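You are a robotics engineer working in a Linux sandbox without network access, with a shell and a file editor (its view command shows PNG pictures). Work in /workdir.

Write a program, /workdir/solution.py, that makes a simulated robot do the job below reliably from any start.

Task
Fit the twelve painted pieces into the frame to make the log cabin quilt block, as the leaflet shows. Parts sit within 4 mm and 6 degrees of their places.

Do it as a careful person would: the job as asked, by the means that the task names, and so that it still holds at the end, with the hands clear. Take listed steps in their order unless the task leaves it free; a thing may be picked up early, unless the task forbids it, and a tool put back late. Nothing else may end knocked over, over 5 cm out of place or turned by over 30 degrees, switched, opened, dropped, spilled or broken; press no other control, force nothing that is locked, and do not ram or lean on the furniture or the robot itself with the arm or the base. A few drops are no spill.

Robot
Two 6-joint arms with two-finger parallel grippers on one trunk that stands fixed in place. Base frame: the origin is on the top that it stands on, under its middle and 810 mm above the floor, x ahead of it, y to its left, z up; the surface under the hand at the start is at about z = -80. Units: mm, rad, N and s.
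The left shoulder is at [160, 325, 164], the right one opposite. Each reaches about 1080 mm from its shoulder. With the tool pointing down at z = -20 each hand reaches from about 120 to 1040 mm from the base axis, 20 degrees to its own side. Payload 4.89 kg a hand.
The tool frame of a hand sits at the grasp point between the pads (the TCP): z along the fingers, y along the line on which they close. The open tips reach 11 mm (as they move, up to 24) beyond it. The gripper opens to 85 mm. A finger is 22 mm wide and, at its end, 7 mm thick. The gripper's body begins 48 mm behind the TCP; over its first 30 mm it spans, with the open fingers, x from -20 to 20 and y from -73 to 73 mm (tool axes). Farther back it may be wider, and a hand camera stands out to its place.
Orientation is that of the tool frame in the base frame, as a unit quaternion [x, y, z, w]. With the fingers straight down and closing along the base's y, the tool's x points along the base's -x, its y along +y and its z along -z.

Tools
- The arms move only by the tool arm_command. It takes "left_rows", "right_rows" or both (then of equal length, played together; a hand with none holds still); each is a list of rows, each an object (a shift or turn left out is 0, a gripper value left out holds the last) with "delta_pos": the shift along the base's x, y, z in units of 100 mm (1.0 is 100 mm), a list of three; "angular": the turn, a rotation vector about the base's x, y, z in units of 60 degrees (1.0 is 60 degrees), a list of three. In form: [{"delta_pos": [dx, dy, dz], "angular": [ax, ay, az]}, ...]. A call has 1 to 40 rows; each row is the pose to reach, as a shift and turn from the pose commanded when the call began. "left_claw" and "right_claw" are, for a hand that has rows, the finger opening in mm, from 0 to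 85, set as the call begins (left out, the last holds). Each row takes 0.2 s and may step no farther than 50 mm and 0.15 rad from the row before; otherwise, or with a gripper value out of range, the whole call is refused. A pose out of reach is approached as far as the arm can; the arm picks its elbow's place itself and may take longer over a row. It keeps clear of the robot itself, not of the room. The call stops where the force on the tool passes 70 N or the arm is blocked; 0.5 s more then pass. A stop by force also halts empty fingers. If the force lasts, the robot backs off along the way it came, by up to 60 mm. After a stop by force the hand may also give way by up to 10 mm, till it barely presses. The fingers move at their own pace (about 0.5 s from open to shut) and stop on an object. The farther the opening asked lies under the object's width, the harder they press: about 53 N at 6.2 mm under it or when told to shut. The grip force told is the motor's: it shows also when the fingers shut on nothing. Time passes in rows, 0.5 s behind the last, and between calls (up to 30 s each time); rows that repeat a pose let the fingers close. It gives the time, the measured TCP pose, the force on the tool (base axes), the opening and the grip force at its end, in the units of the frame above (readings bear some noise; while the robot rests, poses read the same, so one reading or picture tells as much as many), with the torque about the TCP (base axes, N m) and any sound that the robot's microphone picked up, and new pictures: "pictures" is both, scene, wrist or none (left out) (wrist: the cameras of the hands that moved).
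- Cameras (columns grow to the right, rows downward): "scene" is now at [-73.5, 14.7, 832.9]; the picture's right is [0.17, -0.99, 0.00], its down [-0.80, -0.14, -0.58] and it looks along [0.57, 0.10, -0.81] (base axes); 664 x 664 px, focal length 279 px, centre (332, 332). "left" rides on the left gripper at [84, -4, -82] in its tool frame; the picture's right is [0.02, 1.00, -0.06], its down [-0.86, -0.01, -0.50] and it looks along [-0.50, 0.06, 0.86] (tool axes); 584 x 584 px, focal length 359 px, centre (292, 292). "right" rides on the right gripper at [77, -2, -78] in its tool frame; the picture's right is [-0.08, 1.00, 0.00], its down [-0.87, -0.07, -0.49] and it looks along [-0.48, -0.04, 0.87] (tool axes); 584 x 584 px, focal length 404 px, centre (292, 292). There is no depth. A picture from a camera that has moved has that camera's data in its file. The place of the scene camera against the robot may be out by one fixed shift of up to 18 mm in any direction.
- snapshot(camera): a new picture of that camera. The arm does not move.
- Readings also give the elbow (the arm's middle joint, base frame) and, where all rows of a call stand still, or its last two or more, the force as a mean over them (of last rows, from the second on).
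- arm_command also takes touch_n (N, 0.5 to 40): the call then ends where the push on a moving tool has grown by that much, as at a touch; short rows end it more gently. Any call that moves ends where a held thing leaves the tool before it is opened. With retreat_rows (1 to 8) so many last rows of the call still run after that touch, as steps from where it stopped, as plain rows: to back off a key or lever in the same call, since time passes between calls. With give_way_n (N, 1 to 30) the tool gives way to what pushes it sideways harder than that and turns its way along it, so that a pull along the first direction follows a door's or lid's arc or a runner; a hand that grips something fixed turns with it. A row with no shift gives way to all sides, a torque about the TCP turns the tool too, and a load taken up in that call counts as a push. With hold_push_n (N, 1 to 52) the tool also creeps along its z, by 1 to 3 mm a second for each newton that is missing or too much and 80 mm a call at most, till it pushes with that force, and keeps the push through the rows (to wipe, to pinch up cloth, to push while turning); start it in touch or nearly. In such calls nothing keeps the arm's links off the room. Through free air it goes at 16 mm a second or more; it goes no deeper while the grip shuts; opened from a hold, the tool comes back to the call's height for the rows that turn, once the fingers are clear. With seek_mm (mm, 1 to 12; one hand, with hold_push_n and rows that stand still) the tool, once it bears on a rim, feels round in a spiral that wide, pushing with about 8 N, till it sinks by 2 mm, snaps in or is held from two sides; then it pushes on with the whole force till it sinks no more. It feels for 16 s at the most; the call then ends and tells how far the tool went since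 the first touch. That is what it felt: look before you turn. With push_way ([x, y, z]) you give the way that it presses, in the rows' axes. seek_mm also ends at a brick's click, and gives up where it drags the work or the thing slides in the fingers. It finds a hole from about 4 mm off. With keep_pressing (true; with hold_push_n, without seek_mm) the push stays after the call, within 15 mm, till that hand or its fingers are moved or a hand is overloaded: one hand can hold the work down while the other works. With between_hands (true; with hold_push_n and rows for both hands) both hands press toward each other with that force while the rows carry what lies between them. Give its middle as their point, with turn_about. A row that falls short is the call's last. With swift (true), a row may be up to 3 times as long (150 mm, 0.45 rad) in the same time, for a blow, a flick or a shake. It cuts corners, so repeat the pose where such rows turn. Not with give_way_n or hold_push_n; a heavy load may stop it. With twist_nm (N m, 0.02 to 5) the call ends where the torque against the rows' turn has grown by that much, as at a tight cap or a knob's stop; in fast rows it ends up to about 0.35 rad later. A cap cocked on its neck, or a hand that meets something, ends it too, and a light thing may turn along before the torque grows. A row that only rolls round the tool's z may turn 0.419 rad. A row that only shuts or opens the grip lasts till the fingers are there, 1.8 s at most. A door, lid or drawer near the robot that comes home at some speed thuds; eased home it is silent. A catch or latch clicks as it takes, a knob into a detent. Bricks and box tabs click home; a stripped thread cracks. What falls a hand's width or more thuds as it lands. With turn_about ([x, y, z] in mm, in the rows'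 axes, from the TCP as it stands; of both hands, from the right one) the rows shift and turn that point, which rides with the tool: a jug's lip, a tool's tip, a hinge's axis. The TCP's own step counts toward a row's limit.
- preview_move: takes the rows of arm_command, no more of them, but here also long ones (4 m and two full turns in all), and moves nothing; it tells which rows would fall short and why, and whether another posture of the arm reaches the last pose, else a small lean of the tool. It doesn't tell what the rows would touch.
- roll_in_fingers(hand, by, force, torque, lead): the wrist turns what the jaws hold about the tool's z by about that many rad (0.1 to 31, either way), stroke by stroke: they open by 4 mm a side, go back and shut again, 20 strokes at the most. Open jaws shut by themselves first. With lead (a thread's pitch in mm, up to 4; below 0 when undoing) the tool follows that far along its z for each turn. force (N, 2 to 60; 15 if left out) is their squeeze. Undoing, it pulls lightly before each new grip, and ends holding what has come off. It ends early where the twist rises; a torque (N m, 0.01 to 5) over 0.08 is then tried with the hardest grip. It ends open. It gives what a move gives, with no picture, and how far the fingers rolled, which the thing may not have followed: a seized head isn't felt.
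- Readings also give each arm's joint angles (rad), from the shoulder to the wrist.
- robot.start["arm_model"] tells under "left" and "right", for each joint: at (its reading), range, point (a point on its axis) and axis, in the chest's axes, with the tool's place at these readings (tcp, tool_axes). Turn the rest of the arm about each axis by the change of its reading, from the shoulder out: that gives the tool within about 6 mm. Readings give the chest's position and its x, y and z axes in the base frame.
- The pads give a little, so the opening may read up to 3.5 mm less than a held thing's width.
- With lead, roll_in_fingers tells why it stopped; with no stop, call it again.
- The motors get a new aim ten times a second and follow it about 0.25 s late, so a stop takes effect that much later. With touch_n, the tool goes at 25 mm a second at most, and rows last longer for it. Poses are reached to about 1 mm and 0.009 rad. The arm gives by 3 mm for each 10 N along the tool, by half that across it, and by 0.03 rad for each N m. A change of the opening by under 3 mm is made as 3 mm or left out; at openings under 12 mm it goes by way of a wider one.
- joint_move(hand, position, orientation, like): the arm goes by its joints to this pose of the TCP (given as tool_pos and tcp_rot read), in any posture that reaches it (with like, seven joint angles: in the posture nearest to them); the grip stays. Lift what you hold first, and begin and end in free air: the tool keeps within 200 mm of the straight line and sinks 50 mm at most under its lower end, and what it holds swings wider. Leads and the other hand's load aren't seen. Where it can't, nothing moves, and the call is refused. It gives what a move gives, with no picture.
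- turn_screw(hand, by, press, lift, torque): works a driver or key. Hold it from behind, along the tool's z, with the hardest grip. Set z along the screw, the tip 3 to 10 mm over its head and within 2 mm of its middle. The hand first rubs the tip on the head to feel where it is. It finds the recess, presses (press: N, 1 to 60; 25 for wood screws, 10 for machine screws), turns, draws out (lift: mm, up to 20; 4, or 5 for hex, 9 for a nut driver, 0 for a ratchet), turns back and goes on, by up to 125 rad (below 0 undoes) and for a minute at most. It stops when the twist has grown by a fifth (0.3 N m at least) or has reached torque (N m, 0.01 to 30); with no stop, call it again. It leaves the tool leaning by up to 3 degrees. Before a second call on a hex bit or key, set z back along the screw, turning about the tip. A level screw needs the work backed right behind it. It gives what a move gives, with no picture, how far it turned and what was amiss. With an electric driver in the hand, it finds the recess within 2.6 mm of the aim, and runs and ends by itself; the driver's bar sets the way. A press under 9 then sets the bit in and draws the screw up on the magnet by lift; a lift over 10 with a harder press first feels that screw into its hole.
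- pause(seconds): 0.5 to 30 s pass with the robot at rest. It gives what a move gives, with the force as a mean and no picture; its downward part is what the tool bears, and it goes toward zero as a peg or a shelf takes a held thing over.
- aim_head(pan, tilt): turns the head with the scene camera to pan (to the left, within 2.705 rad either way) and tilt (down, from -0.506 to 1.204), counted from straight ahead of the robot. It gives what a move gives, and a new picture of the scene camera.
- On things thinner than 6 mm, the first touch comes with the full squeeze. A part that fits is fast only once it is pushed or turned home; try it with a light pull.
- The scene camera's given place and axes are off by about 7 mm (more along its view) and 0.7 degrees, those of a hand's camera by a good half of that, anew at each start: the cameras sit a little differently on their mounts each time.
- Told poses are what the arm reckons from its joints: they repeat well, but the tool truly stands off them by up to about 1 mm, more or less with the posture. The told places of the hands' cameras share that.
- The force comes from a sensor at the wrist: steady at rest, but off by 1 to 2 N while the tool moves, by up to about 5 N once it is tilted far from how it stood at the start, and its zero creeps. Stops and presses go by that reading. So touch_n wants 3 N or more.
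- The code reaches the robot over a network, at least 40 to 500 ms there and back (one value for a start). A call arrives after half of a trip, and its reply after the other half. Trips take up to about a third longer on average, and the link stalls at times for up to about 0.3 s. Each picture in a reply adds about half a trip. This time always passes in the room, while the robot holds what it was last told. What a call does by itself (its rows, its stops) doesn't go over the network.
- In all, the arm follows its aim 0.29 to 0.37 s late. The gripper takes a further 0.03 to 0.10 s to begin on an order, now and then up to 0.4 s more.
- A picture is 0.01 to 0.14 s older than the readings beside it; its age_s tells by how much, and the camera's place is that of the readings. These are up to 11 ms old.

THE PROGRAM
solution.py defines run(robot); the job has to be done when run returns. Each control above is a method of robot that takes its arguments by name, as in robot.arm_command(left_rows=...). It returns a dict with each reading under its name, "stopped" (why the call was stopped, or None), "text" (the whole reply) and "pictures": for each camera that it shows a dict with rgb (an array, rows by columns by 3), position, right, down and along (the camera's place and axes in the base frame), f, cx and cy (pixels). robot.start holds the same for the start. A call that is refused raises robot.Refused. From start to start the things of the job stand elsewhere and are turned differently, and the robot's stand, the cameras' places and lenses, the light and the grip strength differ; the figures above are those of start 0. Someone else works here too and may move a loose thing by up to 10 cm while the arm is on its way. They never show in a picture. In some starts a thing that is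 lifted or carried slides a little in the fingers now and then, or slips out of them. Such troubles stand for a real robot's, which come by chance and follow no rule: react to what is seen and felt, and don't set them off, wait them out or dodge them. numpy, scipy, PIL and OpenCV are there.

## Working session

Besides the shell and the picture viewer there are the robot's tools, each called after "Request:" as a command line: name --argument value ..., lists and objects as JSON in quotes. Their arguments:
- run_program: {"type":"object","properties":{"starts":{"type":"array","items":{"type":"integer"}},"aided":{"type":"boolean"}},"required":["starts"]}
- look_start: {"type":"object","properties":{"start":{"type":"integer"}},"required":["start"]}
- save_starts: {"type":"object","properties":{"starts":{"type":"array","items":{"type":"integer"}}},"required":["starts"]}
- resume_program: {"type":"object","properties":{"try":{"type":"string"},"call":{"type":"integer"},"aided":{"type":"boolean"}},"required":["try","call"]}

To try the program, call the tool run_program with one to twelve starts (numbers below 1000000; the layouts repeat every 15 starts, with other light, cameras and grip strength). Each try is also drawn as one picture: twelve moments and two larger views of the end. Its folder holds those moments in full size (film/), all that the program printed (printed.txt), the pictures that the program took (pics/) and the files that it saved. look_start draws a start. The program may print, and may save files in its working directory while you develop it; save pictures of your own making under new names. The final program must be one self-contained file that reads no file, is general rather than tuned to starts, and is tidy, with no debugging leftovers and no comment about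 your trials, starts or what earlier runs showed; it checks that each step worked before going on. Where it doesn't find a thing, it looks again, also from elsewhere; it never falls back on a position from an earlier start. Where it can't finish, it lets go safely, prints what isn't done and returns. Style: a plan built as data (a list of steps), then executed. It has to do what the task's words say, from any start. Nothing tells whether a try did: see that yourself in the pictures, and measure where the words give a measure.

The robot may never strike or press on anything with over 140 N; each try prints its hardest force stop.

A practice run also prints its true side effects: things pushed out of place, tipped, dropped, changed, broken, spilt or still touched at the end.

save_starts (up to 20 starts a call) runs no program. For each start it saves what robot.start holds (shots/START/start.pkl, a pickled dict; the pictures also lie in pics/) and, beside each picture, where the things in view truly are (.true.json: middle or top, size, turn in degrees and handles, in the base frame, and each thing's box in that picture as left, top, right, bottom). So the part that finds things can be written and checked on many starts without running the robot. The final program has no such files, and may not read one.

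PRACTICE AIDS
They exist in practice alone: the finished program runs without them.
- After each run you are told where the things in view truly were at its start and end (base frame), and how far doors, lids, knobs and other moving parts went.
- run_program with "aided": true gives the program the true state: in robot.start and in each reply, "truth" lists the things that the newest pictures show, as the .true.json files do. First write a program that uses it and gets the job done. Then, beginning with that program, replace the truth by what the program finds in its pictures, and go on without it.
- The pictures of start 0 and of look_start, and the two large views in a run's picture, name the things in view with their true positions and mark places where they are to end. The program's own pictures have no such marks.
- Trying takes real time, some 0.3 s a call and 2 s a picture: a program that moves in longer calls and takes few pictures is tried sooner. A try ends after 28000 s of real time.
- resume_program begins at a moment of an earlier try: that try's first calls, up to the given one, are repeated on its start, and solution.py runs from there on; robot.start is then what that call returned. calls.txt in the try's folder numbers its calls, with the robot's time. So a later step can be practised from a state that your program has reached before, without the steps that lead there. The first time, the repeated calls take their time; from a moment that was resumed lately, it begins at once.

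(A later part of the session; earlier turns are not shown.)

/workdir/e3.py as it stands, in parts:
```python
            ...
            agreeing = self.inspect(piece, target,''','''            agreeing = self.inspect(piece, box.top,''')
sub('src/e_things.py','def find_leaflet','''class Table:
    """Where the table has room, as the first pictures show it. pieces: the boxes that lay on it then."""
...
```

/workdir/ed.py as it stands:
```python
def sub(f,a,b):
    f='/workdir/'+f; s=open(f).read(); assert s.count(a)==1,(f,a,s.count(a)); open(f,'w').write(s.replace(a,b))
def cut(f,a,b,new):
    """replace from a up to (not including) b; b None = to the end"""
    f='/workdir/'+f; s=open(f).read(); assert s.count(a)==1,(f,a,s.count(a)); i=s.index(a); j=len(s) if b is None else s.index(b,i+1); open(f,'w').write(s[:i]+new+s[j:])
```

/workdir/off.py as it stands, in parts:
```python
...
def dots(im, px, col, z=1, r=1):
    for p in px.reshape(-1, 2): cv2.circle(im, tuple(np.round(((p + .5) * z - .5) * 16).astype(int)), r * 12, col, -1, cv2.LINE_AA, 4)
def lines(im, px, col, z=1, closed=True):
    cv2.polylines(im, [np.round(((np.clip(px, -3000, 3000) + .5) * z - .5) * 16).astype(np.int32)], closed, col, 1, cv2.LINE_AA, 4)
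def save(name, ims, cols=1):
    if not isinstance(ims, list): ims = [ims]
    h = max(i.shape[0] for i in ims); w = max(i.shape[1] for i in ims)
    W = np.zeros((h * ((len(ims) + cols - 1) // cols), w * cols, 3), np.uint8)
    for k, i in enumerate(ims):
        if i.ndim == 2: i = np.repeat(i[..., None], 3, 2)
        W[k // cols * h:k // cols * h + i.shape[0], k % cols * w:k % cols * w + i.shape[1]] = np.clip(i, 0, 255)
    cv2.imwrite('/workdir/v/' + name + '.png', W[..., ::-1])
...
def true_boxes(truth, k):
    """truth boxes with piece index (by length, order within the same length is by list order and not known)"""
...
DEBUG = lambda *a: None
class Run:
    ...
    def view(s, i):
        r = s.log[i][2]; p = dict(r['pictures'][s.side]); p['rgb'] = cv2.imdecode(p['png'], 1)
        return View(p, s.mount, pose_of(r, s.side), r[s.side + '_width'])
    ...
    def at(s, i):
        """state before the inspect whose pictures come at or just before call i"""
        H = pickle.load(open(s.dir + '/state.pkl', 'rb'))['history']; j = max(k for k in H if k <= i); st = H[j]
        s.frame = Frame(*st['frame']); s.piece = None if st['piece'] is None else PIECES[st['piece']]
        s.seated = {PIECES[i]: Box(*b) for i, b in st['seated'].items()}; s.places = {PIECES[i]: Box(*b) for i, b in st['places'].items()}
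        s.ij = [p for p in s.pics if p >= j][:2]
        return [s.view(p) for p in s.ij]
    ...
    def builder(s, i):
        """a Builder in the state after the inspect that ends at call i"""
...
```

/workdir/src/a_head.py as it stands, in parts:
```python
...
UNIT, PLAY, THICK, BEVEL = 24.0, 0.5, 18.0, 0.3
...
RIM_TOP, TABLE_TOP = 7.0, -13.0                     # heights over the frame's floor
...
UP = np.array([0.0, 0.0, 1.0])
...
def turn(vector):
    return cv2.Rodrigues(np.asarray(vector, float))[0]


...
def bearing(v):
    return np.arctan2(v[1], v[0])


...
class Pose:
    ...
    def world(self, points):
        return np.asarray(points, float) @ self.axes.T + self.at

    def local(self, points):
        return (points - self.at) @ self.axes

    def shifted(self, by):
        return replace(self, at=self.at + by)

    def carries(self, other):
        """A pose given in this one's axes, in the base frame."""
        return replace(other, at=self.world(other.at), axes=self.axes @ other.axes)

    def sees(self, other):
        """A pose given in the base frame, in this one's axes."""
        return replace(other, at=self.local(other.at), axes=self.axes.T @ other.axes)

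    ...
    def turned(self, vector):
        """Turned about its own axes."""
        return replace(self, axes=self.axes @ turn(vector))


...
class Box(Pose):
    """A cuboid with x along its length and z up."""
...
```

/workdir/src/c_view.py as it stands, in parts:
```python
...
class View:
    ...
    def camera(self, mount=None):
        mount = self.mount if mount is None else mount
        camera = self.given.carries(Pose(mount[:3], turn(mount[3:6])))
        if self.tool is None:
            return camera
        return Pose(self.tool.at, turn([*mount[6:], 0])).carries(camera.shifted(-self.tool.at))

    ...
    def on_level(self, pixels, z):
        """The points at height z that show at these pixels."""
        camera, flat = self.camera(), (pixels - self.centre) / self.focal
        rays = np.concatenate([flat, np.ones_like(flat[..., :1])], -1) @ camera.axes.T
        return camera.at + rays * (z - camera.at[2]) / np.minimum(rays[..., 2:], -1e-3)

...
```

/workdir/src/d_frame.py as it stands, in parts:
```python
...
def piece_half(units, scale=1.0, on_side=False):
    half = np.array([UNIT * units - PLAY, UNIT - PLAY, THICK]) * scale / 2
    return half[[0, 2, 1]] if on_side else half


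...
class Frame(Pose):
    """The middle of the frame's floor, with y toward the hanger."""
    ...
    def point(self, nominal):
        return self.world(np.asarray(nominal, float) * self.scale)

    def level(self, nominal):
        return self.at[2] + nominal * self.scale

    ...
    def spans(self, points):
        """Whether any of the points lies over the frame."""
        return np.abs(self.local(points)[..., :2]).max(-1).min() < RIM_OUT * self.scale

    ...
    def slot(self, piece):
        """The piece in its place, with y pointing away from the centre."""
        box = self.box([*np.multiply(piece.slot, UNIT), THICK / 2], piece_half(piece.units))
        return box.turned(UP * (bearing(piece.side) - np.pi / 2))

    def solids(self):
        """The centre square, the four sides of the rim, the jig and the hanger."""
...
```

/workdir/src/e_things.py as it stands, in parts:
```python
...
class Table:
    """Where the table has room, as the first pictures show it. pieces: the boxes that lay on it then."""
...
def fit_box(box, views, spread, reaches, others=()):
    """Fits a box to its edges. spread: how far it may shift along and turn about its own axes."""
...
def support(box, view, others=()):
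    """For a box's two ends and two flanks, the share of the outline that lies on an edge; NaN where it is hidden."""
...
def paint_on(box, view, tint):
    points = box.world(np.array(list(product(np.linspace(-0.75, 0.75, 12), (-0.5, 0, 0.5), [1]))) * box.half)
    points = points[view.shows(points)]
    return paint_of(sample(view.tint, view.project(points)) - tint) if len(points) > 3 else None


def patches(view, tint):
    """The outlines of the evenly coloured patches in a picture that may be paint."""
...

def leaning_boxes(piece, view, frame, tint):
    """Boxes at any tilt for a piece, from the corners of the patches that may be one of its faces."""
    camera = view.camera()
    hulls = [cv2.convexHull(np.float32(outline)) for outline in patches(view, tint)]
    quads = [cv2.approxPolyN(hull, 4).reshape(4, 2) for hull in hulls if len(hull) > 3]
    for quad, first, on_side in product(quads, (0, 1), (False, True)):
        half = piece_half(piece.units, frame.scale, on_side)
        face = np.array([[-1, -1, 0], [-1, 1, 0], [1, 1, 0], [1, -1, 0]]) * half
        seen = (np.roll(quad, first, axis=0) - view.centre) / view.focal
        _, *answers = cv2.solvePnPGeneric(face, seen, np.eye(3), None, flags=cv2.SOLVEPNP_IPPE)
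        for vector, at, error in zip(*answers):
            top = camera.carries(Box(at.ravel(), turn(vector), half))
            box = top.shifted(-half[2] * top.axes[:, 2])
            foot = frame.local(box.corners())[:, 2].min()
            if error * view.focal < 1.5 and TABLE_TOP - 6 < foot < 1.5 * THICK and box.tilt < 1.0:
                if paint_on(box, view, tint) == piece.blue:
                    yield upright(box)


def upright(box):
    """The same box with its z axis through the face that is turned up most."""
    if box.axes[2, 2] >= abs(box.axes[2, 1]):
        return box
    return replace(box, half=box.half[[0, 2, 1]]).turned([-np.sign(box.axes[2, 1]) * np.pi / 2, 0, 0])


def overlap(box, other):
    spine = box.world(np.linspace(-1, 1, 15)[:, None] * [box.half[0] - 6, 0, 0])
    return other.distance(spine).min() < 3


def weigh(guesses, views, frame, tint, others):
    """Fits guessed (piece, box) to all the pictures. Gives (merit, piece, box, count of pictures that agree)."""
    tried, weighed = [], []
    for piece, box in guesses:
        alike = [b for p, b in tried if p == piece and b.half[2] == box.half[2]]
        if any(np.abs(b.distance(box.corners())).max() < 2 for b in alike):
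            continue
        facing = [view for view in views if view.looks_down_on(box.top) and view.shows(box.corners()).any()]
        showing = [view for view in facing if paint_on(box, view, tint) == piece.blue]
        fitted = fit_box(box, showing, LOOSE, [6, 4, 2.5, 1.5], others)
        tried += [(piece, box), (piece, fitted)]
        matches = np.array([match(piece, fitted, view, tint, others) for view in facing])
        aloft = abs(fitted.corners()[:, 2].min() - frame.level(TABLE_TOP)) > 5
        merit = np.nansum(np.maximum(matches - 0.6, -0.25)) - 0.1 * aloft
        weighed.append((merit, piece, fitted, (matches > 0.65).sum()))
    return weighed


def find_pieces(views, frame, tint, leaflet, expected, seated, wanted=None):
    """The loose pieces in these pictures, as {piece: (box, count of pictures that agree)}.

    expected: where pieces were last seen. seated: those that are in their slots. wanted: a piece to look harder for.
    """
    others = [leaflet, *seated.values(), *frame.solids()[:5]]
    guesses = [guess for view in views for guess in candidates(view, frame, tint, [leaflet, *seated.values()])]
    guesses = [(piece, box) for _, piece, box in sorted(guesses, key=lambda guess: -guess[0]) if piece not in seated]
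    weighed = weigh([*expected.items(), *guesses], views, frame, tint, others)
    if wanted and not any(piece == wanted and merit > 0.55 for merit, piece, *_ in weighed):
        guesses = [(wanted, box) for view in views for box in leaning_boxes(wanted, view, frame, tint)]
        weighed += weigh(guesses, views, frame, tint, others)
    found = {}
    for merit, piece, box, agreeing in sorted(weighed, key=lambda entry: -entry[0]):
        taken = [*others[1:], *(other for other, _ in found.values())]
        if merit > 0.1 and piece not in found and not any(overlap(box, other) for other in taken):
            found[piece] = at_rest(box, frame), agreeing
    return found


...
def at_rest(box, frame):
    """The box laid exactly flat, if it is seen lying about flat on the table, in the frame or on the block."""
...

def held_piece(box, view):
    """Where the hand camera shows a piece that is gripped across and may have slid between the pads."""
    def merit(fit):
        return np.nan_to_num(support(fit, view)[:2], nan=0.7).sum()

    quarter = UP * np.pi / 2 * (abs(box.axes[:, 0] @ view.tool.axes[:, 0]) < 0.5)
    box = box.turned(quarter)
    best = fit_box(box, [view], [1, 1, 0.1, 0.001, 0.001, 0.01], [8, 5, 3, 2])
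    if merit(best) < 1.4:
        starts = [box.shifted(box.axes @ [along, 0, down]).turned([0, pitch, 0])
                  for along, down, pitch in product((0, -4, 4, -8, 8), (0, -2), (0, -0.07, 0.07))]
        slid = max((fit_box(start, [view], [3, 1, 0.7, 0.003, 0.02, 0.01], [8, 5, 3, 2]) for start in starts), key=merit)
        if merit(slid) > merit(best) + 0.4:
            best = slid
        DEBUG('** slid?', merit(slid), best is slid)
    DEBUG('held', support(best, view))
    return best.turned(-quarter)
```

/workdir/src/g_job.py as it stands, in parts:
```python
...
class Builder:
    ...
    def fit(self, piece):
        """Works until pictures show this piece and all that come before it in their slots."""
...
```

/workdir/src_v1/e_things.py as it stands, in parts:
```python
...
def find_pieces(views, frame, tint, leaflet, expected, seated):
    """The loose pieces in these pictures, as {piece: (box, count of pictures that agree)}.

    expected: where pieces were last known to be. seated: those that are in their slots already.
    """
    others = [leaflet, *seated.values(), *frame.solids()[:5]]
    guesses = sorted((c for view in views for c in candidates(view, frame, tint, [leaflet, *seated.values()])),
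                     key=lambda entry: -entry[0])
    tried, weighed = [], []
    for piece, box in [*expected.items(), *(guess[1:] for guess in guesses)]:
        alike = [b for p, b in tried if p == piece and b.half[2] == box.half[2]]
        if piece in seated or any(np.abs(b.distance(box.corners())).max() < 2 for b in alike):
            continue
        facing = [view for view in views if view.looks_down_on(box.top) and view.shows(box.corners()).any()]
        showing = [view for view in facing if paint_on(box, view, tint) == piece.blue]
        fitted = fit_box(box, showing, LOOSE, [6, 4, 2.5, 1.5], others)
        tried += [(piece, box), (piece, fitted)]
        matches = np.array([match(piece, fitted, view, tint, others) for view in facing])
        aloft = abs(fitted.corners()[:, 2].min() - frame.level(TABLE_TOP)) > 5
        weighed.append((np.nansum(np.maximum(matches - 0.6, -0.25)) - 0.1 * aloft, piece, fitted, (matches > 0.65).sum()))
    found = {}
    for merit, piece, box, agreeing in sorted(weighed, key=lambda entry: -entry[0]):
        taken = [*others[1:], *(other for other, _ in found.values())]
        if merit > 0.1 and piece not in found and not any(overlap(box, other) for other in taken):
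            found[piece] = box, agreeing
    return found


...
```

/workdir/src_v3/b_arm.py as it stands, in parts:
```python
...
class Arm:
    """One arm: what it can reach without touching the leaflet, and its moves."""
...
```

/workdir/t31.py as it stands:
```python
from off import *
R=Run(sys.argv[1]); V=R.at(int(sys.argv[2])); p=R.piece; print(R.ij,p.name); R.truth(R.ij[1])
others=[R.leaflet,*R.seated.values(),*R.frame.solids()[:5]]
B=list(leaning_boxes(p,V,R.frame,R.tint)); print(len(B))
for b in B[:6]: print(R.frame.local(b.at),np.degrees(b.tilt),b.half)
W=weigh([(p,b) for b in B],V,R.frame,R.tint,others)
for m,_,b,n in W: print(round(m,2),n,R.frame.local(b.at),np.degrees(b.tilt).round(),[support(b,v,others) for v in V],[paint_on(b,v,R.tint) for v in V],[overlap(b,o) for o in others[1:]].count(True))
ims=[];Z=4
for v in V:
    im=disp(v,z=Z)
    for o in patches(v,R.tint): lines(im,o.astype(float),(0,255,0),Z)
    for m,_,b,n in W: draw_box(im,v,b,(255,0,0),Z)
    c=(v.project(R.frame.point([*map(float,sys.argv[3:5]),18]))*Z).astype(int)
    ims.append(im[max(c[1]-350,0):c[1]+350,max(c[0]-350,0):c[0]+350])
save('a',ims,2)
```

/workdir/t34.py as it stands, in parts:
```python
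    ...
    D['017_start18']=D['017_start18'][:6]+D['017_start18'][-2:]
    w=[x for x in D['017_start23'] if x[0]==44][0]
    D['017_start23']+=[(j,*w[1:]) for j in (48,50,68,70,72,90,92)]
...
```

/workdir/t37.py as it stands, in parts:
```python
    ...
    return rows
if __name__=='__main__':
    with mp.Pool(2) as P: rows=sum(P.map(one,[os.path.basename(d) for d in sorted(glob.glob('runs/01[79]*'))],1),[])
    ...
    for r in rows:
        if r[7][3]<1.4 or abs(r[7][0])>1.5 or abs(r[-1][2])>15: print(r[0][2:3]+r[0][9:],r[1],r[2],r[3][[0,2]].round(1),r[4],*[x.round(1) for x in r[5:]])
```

View /workdir/v/a.png

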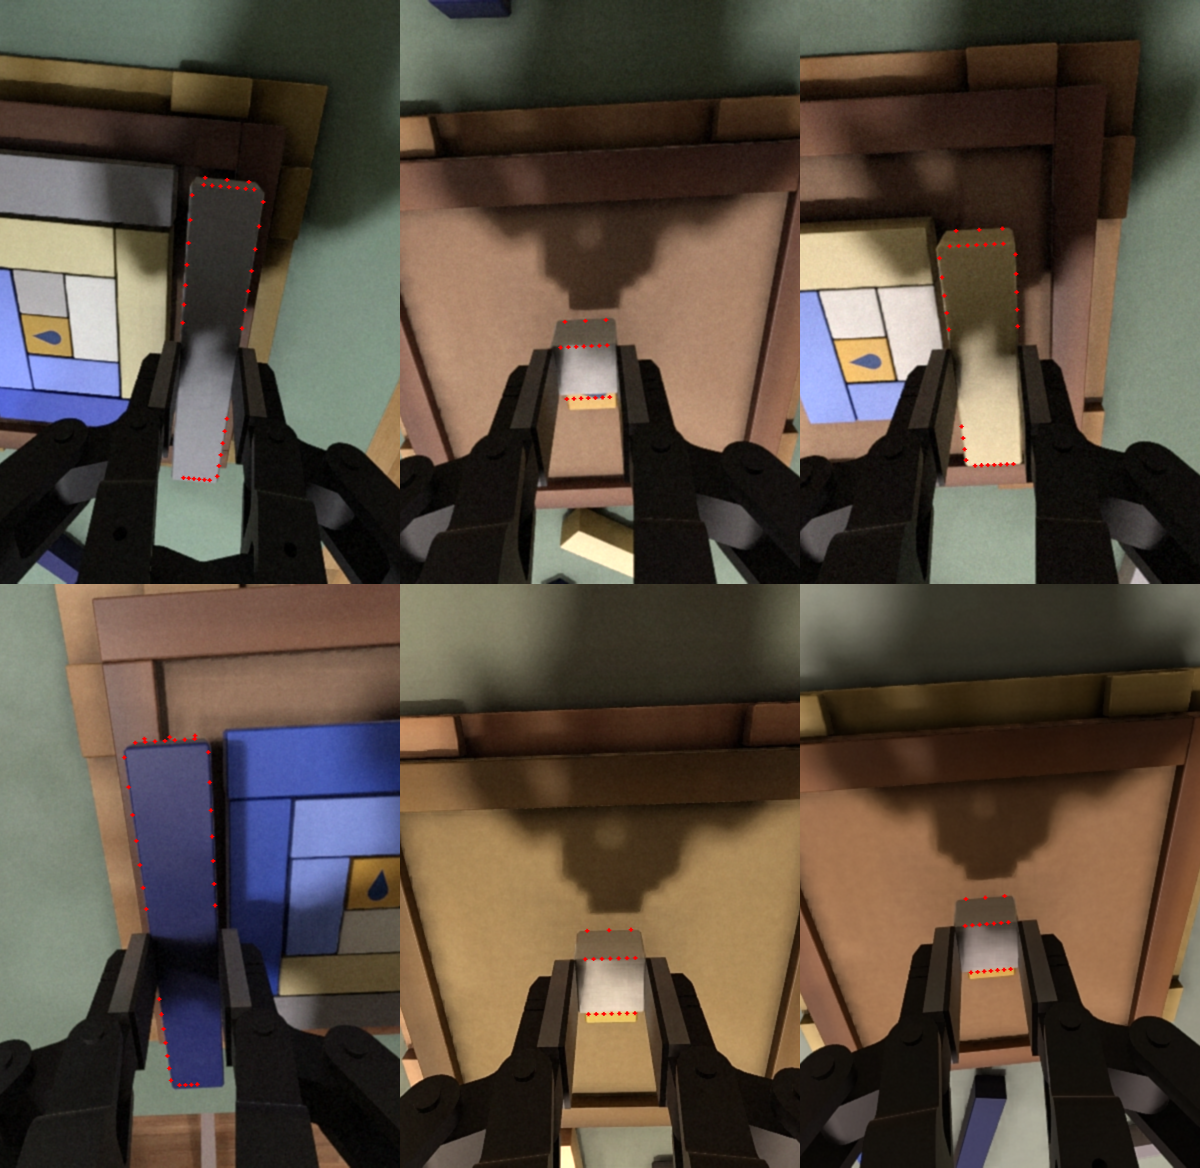

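```bash
cd /workdir && python3 - <<'E'
from ed import *
cut('src/e_things.py','def held_piece',None,'''def held_piece(box, view):
    """Where the hand camera shows a piece that is gripped across and may have slid between the pads."""
    def merit(fit):
        return np.nan_to_num(support(fit, view)[:2], nan=0.7).sum() - 0.2 * min(np.linalg.norm(fit.at - box.at), 3)

    quarter = UP * np.pi / 2 * (abs(box.axes[:, 0] @ view.tool.axes[:, 0]) < 0.5)
    box = box.turned(quarter)
    starts = [box.shifted(box.axes @ [along, 0, down]) for along, down in product((0, -4, 4, -8, 8), (0, -1, -2, -3))]
    best = max((fit_box(start, [view], [1, 1, 0.2, 0.001, 0.001, 0.01], [8, 5, 3, 2]) for start in starts), key=merit)
    DEBUG('held', support(best, view))
    return best.turned(-quarter)
''')
sub('t37.py',"if r[7][3]<1.4 or abs(r[7][0])>1.5 or abs(r[-1][2])>15:","if np.abs(r[-1][:2]).max()>1.5:")
E
time python3 t37.py
```

```text
199
[-0.04 -0.24  0.02  1.76] [0.51 0.65 0.04 0.32] [2.07 2.23 0.13 2.  ] 28
[-0.02 -0.3   0.07  1.84] [0.54 0.65 0.16 0.27] [2.12 2.14 0.47 2.  ] 14
[ 0.06 -0.41  0.03  1.91] [0.59 0.69 0.11 0.18] [2.2  2.1  0.36 2.  ] 5
[-0.06 -0.18  0.02  1.79] [0.54 0.66 0.04 0.28] [2.06 1.78 0.13 2.  ] 21
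717 290 6 [-1.5 29.4] 0 [ 0.8 -0.7 -0.1  1.9] [ 2.  -1.   0.4  1.9] [ 2.  -1.2  0.1  1.9] [ 2.  -0.8  0.1  1.5]
930 54 2 [ 0.3 29.9] 0 [-0.4 -1.7 -0.   2. ] [-0.5 -1.7 -0.1  2. ] [-0.6 -1.5 -0.1  2. ] [-0.4 -1.7 -0.   2. ]
936 25 1 [ 0.8 29.8] 0 [-0.  -1.6  0.   1.8] [-0.1 -1.5  0.   1.8] [-0.1 -1.5  0.   1.9] [-0.1 -1.6  0.   1.8]
936 198 6 [ 1.6 29.6] 0 [-2.1 -1.5  0.   1.8] [-2.  -1.6  0.1  1.8] [-2.  -1.6  0.   1.8] [-2.1 -1.5  0.   1.8]
939 184 6 [ 0.5 27.9] 0 [-0.1  0.6 -0.   0.2] [-0.1  0.5  0.   0.3] [ 0.7 -0.6  0.3  1.9] [0.6 1.6 0.  1. ]
944 242 6 [-0.6 30.2] 0 [ 0.9 -1.7  0.1  1.7] [ 1.  -1.9  0.2  1.8] [ 1.  -2.   0.1  1.8] [ 0.9 -1.8  0.1  1.7]
944 257 7 [-7.2 30.1] 0 [-0.1 -1.7  0.1  2. ] [-0.  -1.8  0.1  2. ] [-0.  -1.9 -0.   2. ] [-0.1 -1.7  0.1  2. ]
real	0m28.076s
user	0m51.946s
sys	0m1.716s
```

```bash
cd /workdir && sed -i 's/B=list(leaning_boxes(p,V,R.frame,R.tint))/B=[b for v in V for b in leaning_boxes(p,v,R.frame,R.tint)]/; s/^for b in B\[:6\].*//' t31.py && python3 t31.py 019_start42 43 40 0 | sed 's/array//g'
```

```text
[42, 43] white strip
   true 1 [24.  6.  9.] 0 0
   true 2 [55.  3. 19.] 0 27
14
-0.01 1 [ -25.82 -142.42   24.63] 53.0 [([nan, nan, nan, nan]), ([0.54, 0.99, 0.59, 0.94])] [None, False] 0
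-0.0 1 [ -16.9  -144.96   24.06] 47.0 [([ nan,  nan, 0.37,  nan]), ([0.76, 0.9 , 0.95, 0.5 ])] [None, False] 0
-0.01 1 [ -13.27 -122.74   43.98] 16.0 [([nan, nan, nan, nan]), ([1.  , 0.94, 0.99, 0.38])] [None, False] 0
-0.3 0 [ -27.21 -145.92   22.42] 55.0 [([nan, nan, nan, nan]), ([0.99, 0.  , 0.45, 0.87])] [None, False] 0
-0.16 0 [ -17.48 -147.31   21.28] 46.0 [([ nan,  nan, 0.36,  nan]), ([0.56, 0.49, 0.95, 0.39])] [None, False] 0
-0.11 0 [ -14.7  -127.42   39.07] 19.0 [([nan, nan, nan, nan]), ([1.  , 0.77, 0.99, 0.24])] [None, False] 0
0.18 1 [ -24.81 -141.15   26.95] 53.0 [([nan, nan, nan, nan]), ([0.95, 0.9 , 0.95, 0.82])] [None, False] 0
0.08 1 [ -16.67 -143.08   25.79] 45.0 [([ nan,  nan, 0.36,  nan]), ([0.78, 1.  , 0.93, 0.65])] [None, False] 0
-0.6 0 [-79.19  29.1   36.58] 44.0 [([0.27, 0.29, 0.16, 0.  ]), ([0.17, 0.17, 1.  , 0.97])] [None, None] 0
-0.35 0 [-77.6   28.62  34.8 ] 44.0 [([0.16, 0.  , 0.  , 0.  ]), ([ nan, 0.83, 0.81, 1.  ])] [None, False] 0
-0.11 0 [-74.88 102.07  13.18] 48.0 [([0.  ,  nan,  nan, 0.23]), ([1.  , 0.07, 0.82, 0.78])] [None, False] 1
-0.1 0 [-74.8  101.16  11.63] 38.0 [([ nan,  nan,  nan, 0.36]), ([1.  , 0.08, 0.75, 0.88])] [None, False] 1
```

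View /workdir/v/a.png

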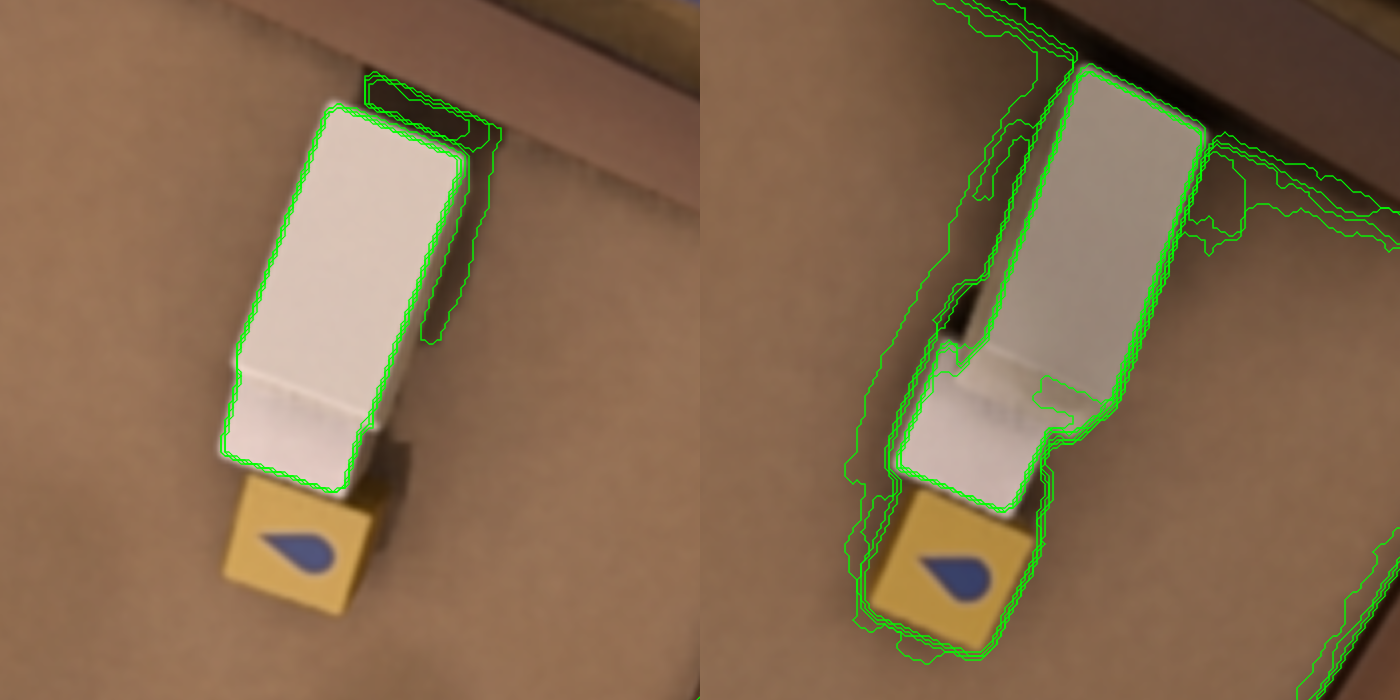

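```bash
cd /workdir && cat > t39.py <<'E'
from off import *
import multiprocessing as mp, time
cv2.setNumThreads(1)
def propped_boxes(piece, view, outline, frame):
    half = piece_half(piece.units, frame.scale)
    corners = cv2.approxPolyDP(np.float32(outline), 2.5, True)[:, 0]
    for foot, rise in product((TABLE_TOP, 0, RIM_TOP, THICK), (0, 7, 14, 21, 28)):
        pitch = np.arcsin(min(rise / half[0] / 2, 0.7))
        points = view.on_level(corners, frame.level(foot + THICK * np.cos(pitch)))
        for a, b in zip(points, np.roll(points, 1, axis=0)):
            if abs(np.linalg.norm(b - a) - 2 * half[1]) < 2.5 and foot + rise < 30 and frame.spans(a) == (foot >= 0):
                axes = turn(UP * (bearing(b - a) - np.pi / 2)) @ turn([0, -pitch, 0])
                yield Box((a + b) / 2 + axes @ (half * [1, 0, -1]), axes, half)
def one(a):
    d,js,jt=a; R=Run(d); out=[]; bb=R.builder(jt); true=bb.places[R.piece]
    for j in js:
        V=R.at(j); p=R.piece
        others=[R.leaflet,*R.seated.values(),*R.frame.solids()[:5]]
        row=[]
        for gen in (lambda:[true],lambda:(b for v in V for b in leaning_boxes(p,v,R.frame,R.tint)),lambda:(b for v in V for o in patches(v,R.tint) for b in propped_boxes(p,v,o,R.frame) if R.frame.spans(b.corners()) and paint_on(b,v,R.tint)==p.blue)):
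            t=time.time(); B=list(gen()); W=weigh([(p,b) for b in B],V,R.frame,R.tint,others)
            W=[w for w in W if not any(overlap(w[2],o) for o in others[1:])]
            m,_,b,n=max(W,key=lambda w:w[0]) if W else (0,0,R.frame.slot(p),0)
            row.append(f'{len(B):3d} m{m:5.2f} n{n} e{np.linalg.norm(b.at-true.at):5.1f} t{np.degrees(b.tilt):3.0f} {time.time()-t:3.1f}s')
        out.append(f'{d[:3]}{d[9:]} {j} | '+' | '.join(row))
    return out
if __name__=='__main__':
    with mp.Pool(2) as P: print('\n'.join(sum(P.map(one,[('017_start23',(44,46,48,50,68,70,72,90,92,94),94),('019_start42',(43,45,47,49,51,53,55),55)],1),[])))
E
time python3 t39.py
```

```text
01723 44 |   1 m 0.57 n2 e  0.4 t 27 0.0s |  12 m 0.48 n2 e  1.1 t 25 0.4s |  42 m 0.57 n2 e  0.5 t 27 0.9s
01723 46 |   1 m 0.63 n2 e  0.3 t 27 0.0s |   9 m 0.03 n1 e286.9 t 26 0.3s |  15 m 0.62 n2 e  0.5 t 23 0.6s
01723 48 |   1 m 0.58 n2 e  0.3 t 27 0.0s |   6 m 0.21 n1 e263.9 t 34 0.3s |  13 m 0.64 n2 e  1.2 t 27 0.6s
01723 50 |   1 m 0.52 n2 e  0.5 t 27 0.0s |   6 m-0.10 n0 e276.3 t 29 0.4s |  10 m 0.53 n2 e  0.5 t 27 0.7s
01723 68 |   1 m 0.62 n2 e  0.3 t 27 0.0s |   3 m-0.15 n0 e279.2 t 39 0.3s |  34 m 0.64 n2 e  1.8 t 30 1.0s
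01723 70 |   1 m 0.65 n2 e  1.2 t 27 0.0s |   2 m 0.00 n0 e393.4 t 38 0.3s |  38 m 0.65 n2 e  1.2 t 27 1.1s
01723 72 |   1 m 0.22 n1 e  0.4 t 27 0.0s |  10 m-0.04 n1 e 65.7 t 41 0.5s |   2 m 0.25 n1 e  0.5 t 27 0.6s
01723 90 |   1 m 0.46 n2 e  0.5 t 27 0.0s |   9 m 0.19 n1 e315.1 t 31 0.3s |   0 m 0.00 n0 e 47.5 t  0 0.4s
01723 92 |   1 m 0.40 n2 e  0.3 t 27 0.0s |  10 m-0.06 n0 e238.5 t 30 0.4s |  12 m 0.41 n2 e  0.3 t 27 0.6s
01723 94 |   1 m 0.65 n2 e  0.0 t 27 0.0s |   6 m 0.18 n1 e205.7 t 47 0.3s |  26 m 0.64 n2 e  0.4 t 27 0.8s
01942 43 |   1 m 0.69 n2 e  0.8 t 27 0.0s |  14 m 0.18 n1 e165.6 t 53 0.5s |  85 m-0.35 n0 e112.3 t  9 2.5s
01942 45 |   1 m 0.26 n1 e  0.5 t 26 0.0s |  11 m 0.00 n0 e293.6 t 26 0.5s | 102 m 0.30 n1 e  1.9 t 29 2.3s
01942 47 |   1 m 0.59 n2 e  0.2 t 25 0.0s |  13 m 0.25 n1 e147.9 t 39 0.4s |  63 m 0.61 n2 e  0.7 t 22 2.0s
01942 49 |   1 m 0.29 n1 e  0.4 t 26 0.0s |   7 m-0.02 n1 e 96.1 t 53 0.4s | 122 m 0.29 n1 e  0.9 t 28 2.8s
01942 51 |   1 m 0.62 n2 e  0.2 t 25 0.0s |  10 m 0.00 n0 e365.5 t 17 0.4s |  45 m 0.68 n2 e  0.3 t 25 1.5s
01942 53 |   1 m 0.55 n2 e  0.6 t 26 0.0s |  33 m 0.27 n1 e  2.1 t 27 0.7s |  28 m-0.35 n0 e120.6 t  0 1.4s
01942 55 |   1 m 0.53 n2 e  0.6 t 26 0.0s |  13 m 0.55 n2 e  0.0 t 25 0.5s |  77 m 0.55 n2 e  0.6 t 26 1.8s
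real	0m22.414s
user	0m35.581s
sys	0m0.559s
```

```bash
cd /workdir && python3 - <<'E'
from ed import *
cut('src/e_things.py','def leaning_boxes','def upright','''def leaning_boxes(piece, view, outline, frame):
    """Boxes at any tilt for a piece, if a patch is one of its long faces."""
    hull = cv2.convexHull(np.float32(outline))
    if len(hull) < 4:
        return
    corners = (cv2.approxPolyN(hull, 4).reshape(4, 2) - view.centre) / view.focal
    for seen, on_side in product((corners, np.roll(corners, 1, axis=0)), (False, True)):
        half = piece_half(piece.units, frame.scale, on_side)
        face = np.array([[-1, -1, 0], [-1, 1, 0], [1, 1, 0], [1, -1, 0]]) * half
        _, *answers = cv2.solvePnPGeneric(face, seen, np.eye(3), None, flags=cv2.SOLVEPNP_IPPE)
        for vector, at, error in zip(*answers):
            if error * view.focal < 1.5:
                top = view.camera().carries(Box(at.ravel(), turn(vector), half))
                box = top.shifted(-half[2] * top.axes[:, 2])
                if TABLE_TOP - 6 < frame.local(box.corners())[:, 2].min() < 1.5 * THICK and box.tilt < 1.0:
                    yield upright(box)


def propped_boxes(piece, view, outline, frame):
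    """Boxes for a piece that lies partly on the block, if a side of a patch is its lower end."""
    half = piece_half(piece.units, frame.scale)
    corners = cv2.approxPolyDP(np.float32(outline), 2.5, True)[:, 0]
    for foot, rise in product((TABLE_TOP, 0, RIM_TOP, THICK), (0, 7, 14, 21, 28)):
        pitch = np.arcsin(min(rise / half[0] / 2, 0.7))
        points = view.on_level(corners, frame.level(foot + THICK * np.cos(pitch)))
        for a, b in zip(points, np.roll(points, 1, axis=0)):
            if abs(np.linalg.norm(b - a) - 2 * half[1]) < 2.5 and foot + rise < 30 and frame.spans(a) == (foot >= 0):
                axes = turn(UP * (bearing(b - a) - np.pi / 2)) @ turn([0, -pitch, 0])
                box = Box((a + b) / 2 + axes @ (half * [1, 0, -1]), axes, half)
                if frame.spans(box.corners()):
                    yield box


''')
sub('src/e_things.py','''        guesses = [(wanted, box) for view in views for box in leaning_boxes(wanted, view, frame, tint)]
''','''        guesses = [(wanted, box) for view in views for outline in patches(view, tint)
                   for guess in (leaning_boxes, propped_boxes) for box in guess(wanted, view, outline, frame)
                   if paint_on(box, view, tint) == wanted.blue]
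''')
E
time python3 reg.py p2 017 019
```

```text
Still running in the background as job /tmp/bash_jobs.1000/cecc52695812 (pid 5426).
```

```bash
cat /tmp/bash_jobs.1000/cecc52695812/std{out,err}
```

```text
01717 254 short navy [-2. 13.  7.] 0 | 2 [0.3 0.4 0.5] 1 False 
01717 322 long navy [-3.  7.  7.] 0 | 2 [-0.2 -0.4 -0.1] 0 False 
01718 122 short cream [ -3. -20.  17.] 0 | 2 [-0.8 -0.1 -0.5] 0 False ['white square']
01718 218 long blue [-54.  38.   6.] 0 | 1 [-0.2  0.   0.3] 0 False 
01718 220 long blue [-55.  38.   6.] 0 | 2 [0.1 0.1 0.6] 0 False 
01718 271 long grey [-24.   6.   6.] 0 | 2 [0.2 0.  1. ] 0 False 
01718 425 long navy [0. 1. 3.] 22 | 2 [1.4 0.3 2.2] 18 False 
01718 431 long navy [0. 1. 3.] 22 | 2 [1.1 0.4 2.1] 17 False 
01723 46 white [-39. -25.  10.] 28 | 2 [ 0.3 -0.9 -0.5] 23 False 
01723 270 short blue [ 0. -1.  1.] 0 | 2 [ 1.  -1.1  1.9] 10 False 
01723 394 long navy [-22.  15.   7.] 0 | 2 [0.  0.3 1. ] 0 False 
01725 205 short grey [  2. -19.  17.] 0 | 2 [ 0.9  0.2 -0.7] 0 False ['short cream strip']
01726 190 short blue [-18. -36.  18.] 0 | 2 [-0.3 -0.2  0.1] 0 False ['short light blue strip']
01726 218 long blue [-55.  43.   7.] 0 | 1 [ 0.  -0.3  0.5] 1 False 
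01726 220 long blue [-55.  43.   7.] 0 | 2 [ 0.1 -0.3  0.2] 0 False 
01729 109 short light blue [ 90. -54.   5.] 14 | 2 [ 0.2 -0.   1.1] 13 False ['white square']
01936 180 short navy [137. -22.  -3.] 16 | 2 [-1.3  1.   0.8] 16 False ['short grey strip']
01939 234 long navy [-19.  -0.   7.] 0 | 2 [ 0.6 -0.1  0.2] 2 False 
01942 43 white [-43. -28.  10.] 27 | 1 [ 80.2 144.5   8. ] 53 False 
01942 47 white [-43. -28.  10.] 27 | 2 [-0.3  0.4 -0.5] 25 False ['white square']
01942 164 long cream [ 74. -14.   3.] 0 | 2 [0.2 0.  0.2] 0 False ['short light blue strip']
01942 221 short blue [-0. -1. -0.] 0 | 2 [-0.1  0.1  0.3] 0 True ['short cream strip']
01944 138 long cream [103. -23.   6.] 0 | 2 [1.2 0.5 0.4] 1 False 
01944 209 short grey [  11. -101.   17.] 0 | 2 [ 1.  -0.5  0.7] 0 False ['short light blue strip', 'short blue strip']
323 cases; seated 246 [-0.08  0.08 -0.04] [0.45 0.45 0.43] [1.54 1.66 0.76] time 3.5 9.266125202178955

real	9m49.540s
user	18m58.921s
sys	0m3.019s
```

```bash
cd /workdir && python3 - <<'E'
from ed import *
sub('src/e_things.py','''        merit = np.nansum(np.maximum(matches - 0.6, -0.25)) - 0.1 * aloft
        weighed.append((merit, piece, fitted, (matches > 0.65).sum()))''','''        resting = at_rest(fitted, frame)
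        merit = np.nansum(np.maximum(matches - 0.6, -0.25)) - 0.05 * aloft - 0.1 * (resting is fitted)
        weighed.append((merit, piece, resting, (matches > 0.65).sum()))''')
sub('src/e_things.py',"found[piece] = at_rest(box, frame), agreeing","found[piece] = box, agreeing")
E
cat > t40.py <<'E'
from off import *
L={}
for d in sorted(glob.glob('runs/01[479]*')):
    s=int(re.search(r'start(\d+)',d).group(1))
    R=Run(os.path.basename(d))
    T={}
    for n,k,r in R.log[:15]:
        for t in r.get('truth') or []: T[(t['name'],tuple(np.round(np.array(t['centre'])/3)))]=t
    class Rb: start=R.log[0][2]
    arm=Arm(Rb,R.side)
    try: tb=Table(R.frame,[R.view(p) for p in R.pics[2:9]],R.tint,[]).edges
    except Exception: tb=None
    L[s%15]=dict(run=os.path.basename(d),side=R.side,base=arm.base,frame=(R.frame.at,R.frame.axes,R.frame.scale),leaflet=(R.leaflet.at,R.leaflet.axes,R.leaflet.half),pieces=[(n,b.at,b.axes,b.half) for n,b,t in true_boxes(T.values(),R.frame.scale)],edges=tb)
pickle.dump(L,open('layouts.pkl','wb'))
ims={s:np.full((620,620,3),255,np.uint8) for s in ('left','right')}
for s in sorted(L):
    l=L[s]; f=Frame(*l['frame']); lf=Box(*l['leaflet']); im=ims[l['side']]
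    P=lambda p:(np.asarray(p)[...,:2]-l['base'][:2]+[50,560])*[.55,-.55]+[0,620]
    print(s,l['side'],(f.at-l['base']).round(),np.degrees(bearing(f.axes[:,0])).round(),f.local(lf.world([0,-lf.half[1],lf.half[2]])).round(),np.degrees(bearing(f.sees(lf).axes[:,0])).round(),'far',round(max(np.linalg.norm((p[1]-l['base'])[:2]) for p in l['pieces'])),'near',round(min(np.linalg.norm((p[1]-l['base'])[:2]) for p in l['pieces'])))
    q=np.array([[-1,-1,1],[1,-1,1],[1,1,1],[-1,1,1]])
    lines(im,P(f.point(q*[102,102,0])),(200,150,50)); lines(im,P(lf.world(q*lf.half)),(0,180,0)); dots(im,P(l['base']),(255,0,0),1,6)
    for n,*b in l['pieces']: b=Box(*b); lines(im,P(b.world(q*b.half)),(0,0,200))
save('a',list(ims.values()),2)
E
python3 t40.py
```

```text
0 left [ 677.   19. -231.] -139.0 [ 67. 247.  -8.] 9.0 far 996 near 381
1 left [ 689.   55. -230.] -139.0 [-30. 249.  -8.] -8.0 far 1017 near 455
2 right [ 606.  204. -228.] -178.0 [ 96. 241.  -8.] 10.0 far 1045 near 324
3 right [ 688.  165. -227.] -179.0 [ 99. 226.  -8.] 10.0 far 995 near 447
4 right [ 675.  138. -225.] 177.0 [-46. 202.  -8.] 13.0 far 1019 near 326
5 right [ 722.  158. -227.] 175.0 [ 86. 245.  -8.] 3.0 far 981 near 423
6 right [ 681.  172. -228.] 177.0 [ 63. 262.  -8.] 5.0 far 1033 near 439
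7 right [ 724.  138. -225.] 178.0 [ 75. 245.  -8.] -15.0 far 1031 near 426
8 right [ 713.   70. -228.] 178.0 [127. 229.  -8.] 6.0 far 1016 near 338
9 right [ 680.  110. -222.] 175.0 [-11. 225.  -8.] -1.0 far 977 near 364
10 right [ 679.  202. -228.] 179.0 [  4. 241.  -8.] 0.0 far 968 near 418
11 right [ 693.  183. -222.] 179.0 [-77. 244.  -8.] -2.0 far 1062 near 372
12 right [ 687.   77. -223.] 176.0 [ 99. 222.  -8.] 1.0 far 1025 near 341
13 right [ 556.  195. -226.] 179.0 [ 79. 226.  -8.] 1.0 far 835 near 319
14 left [ 680.   77. -229.] -136.0 [-59. 249.  -8.] 3.0 far 957 near 367
```

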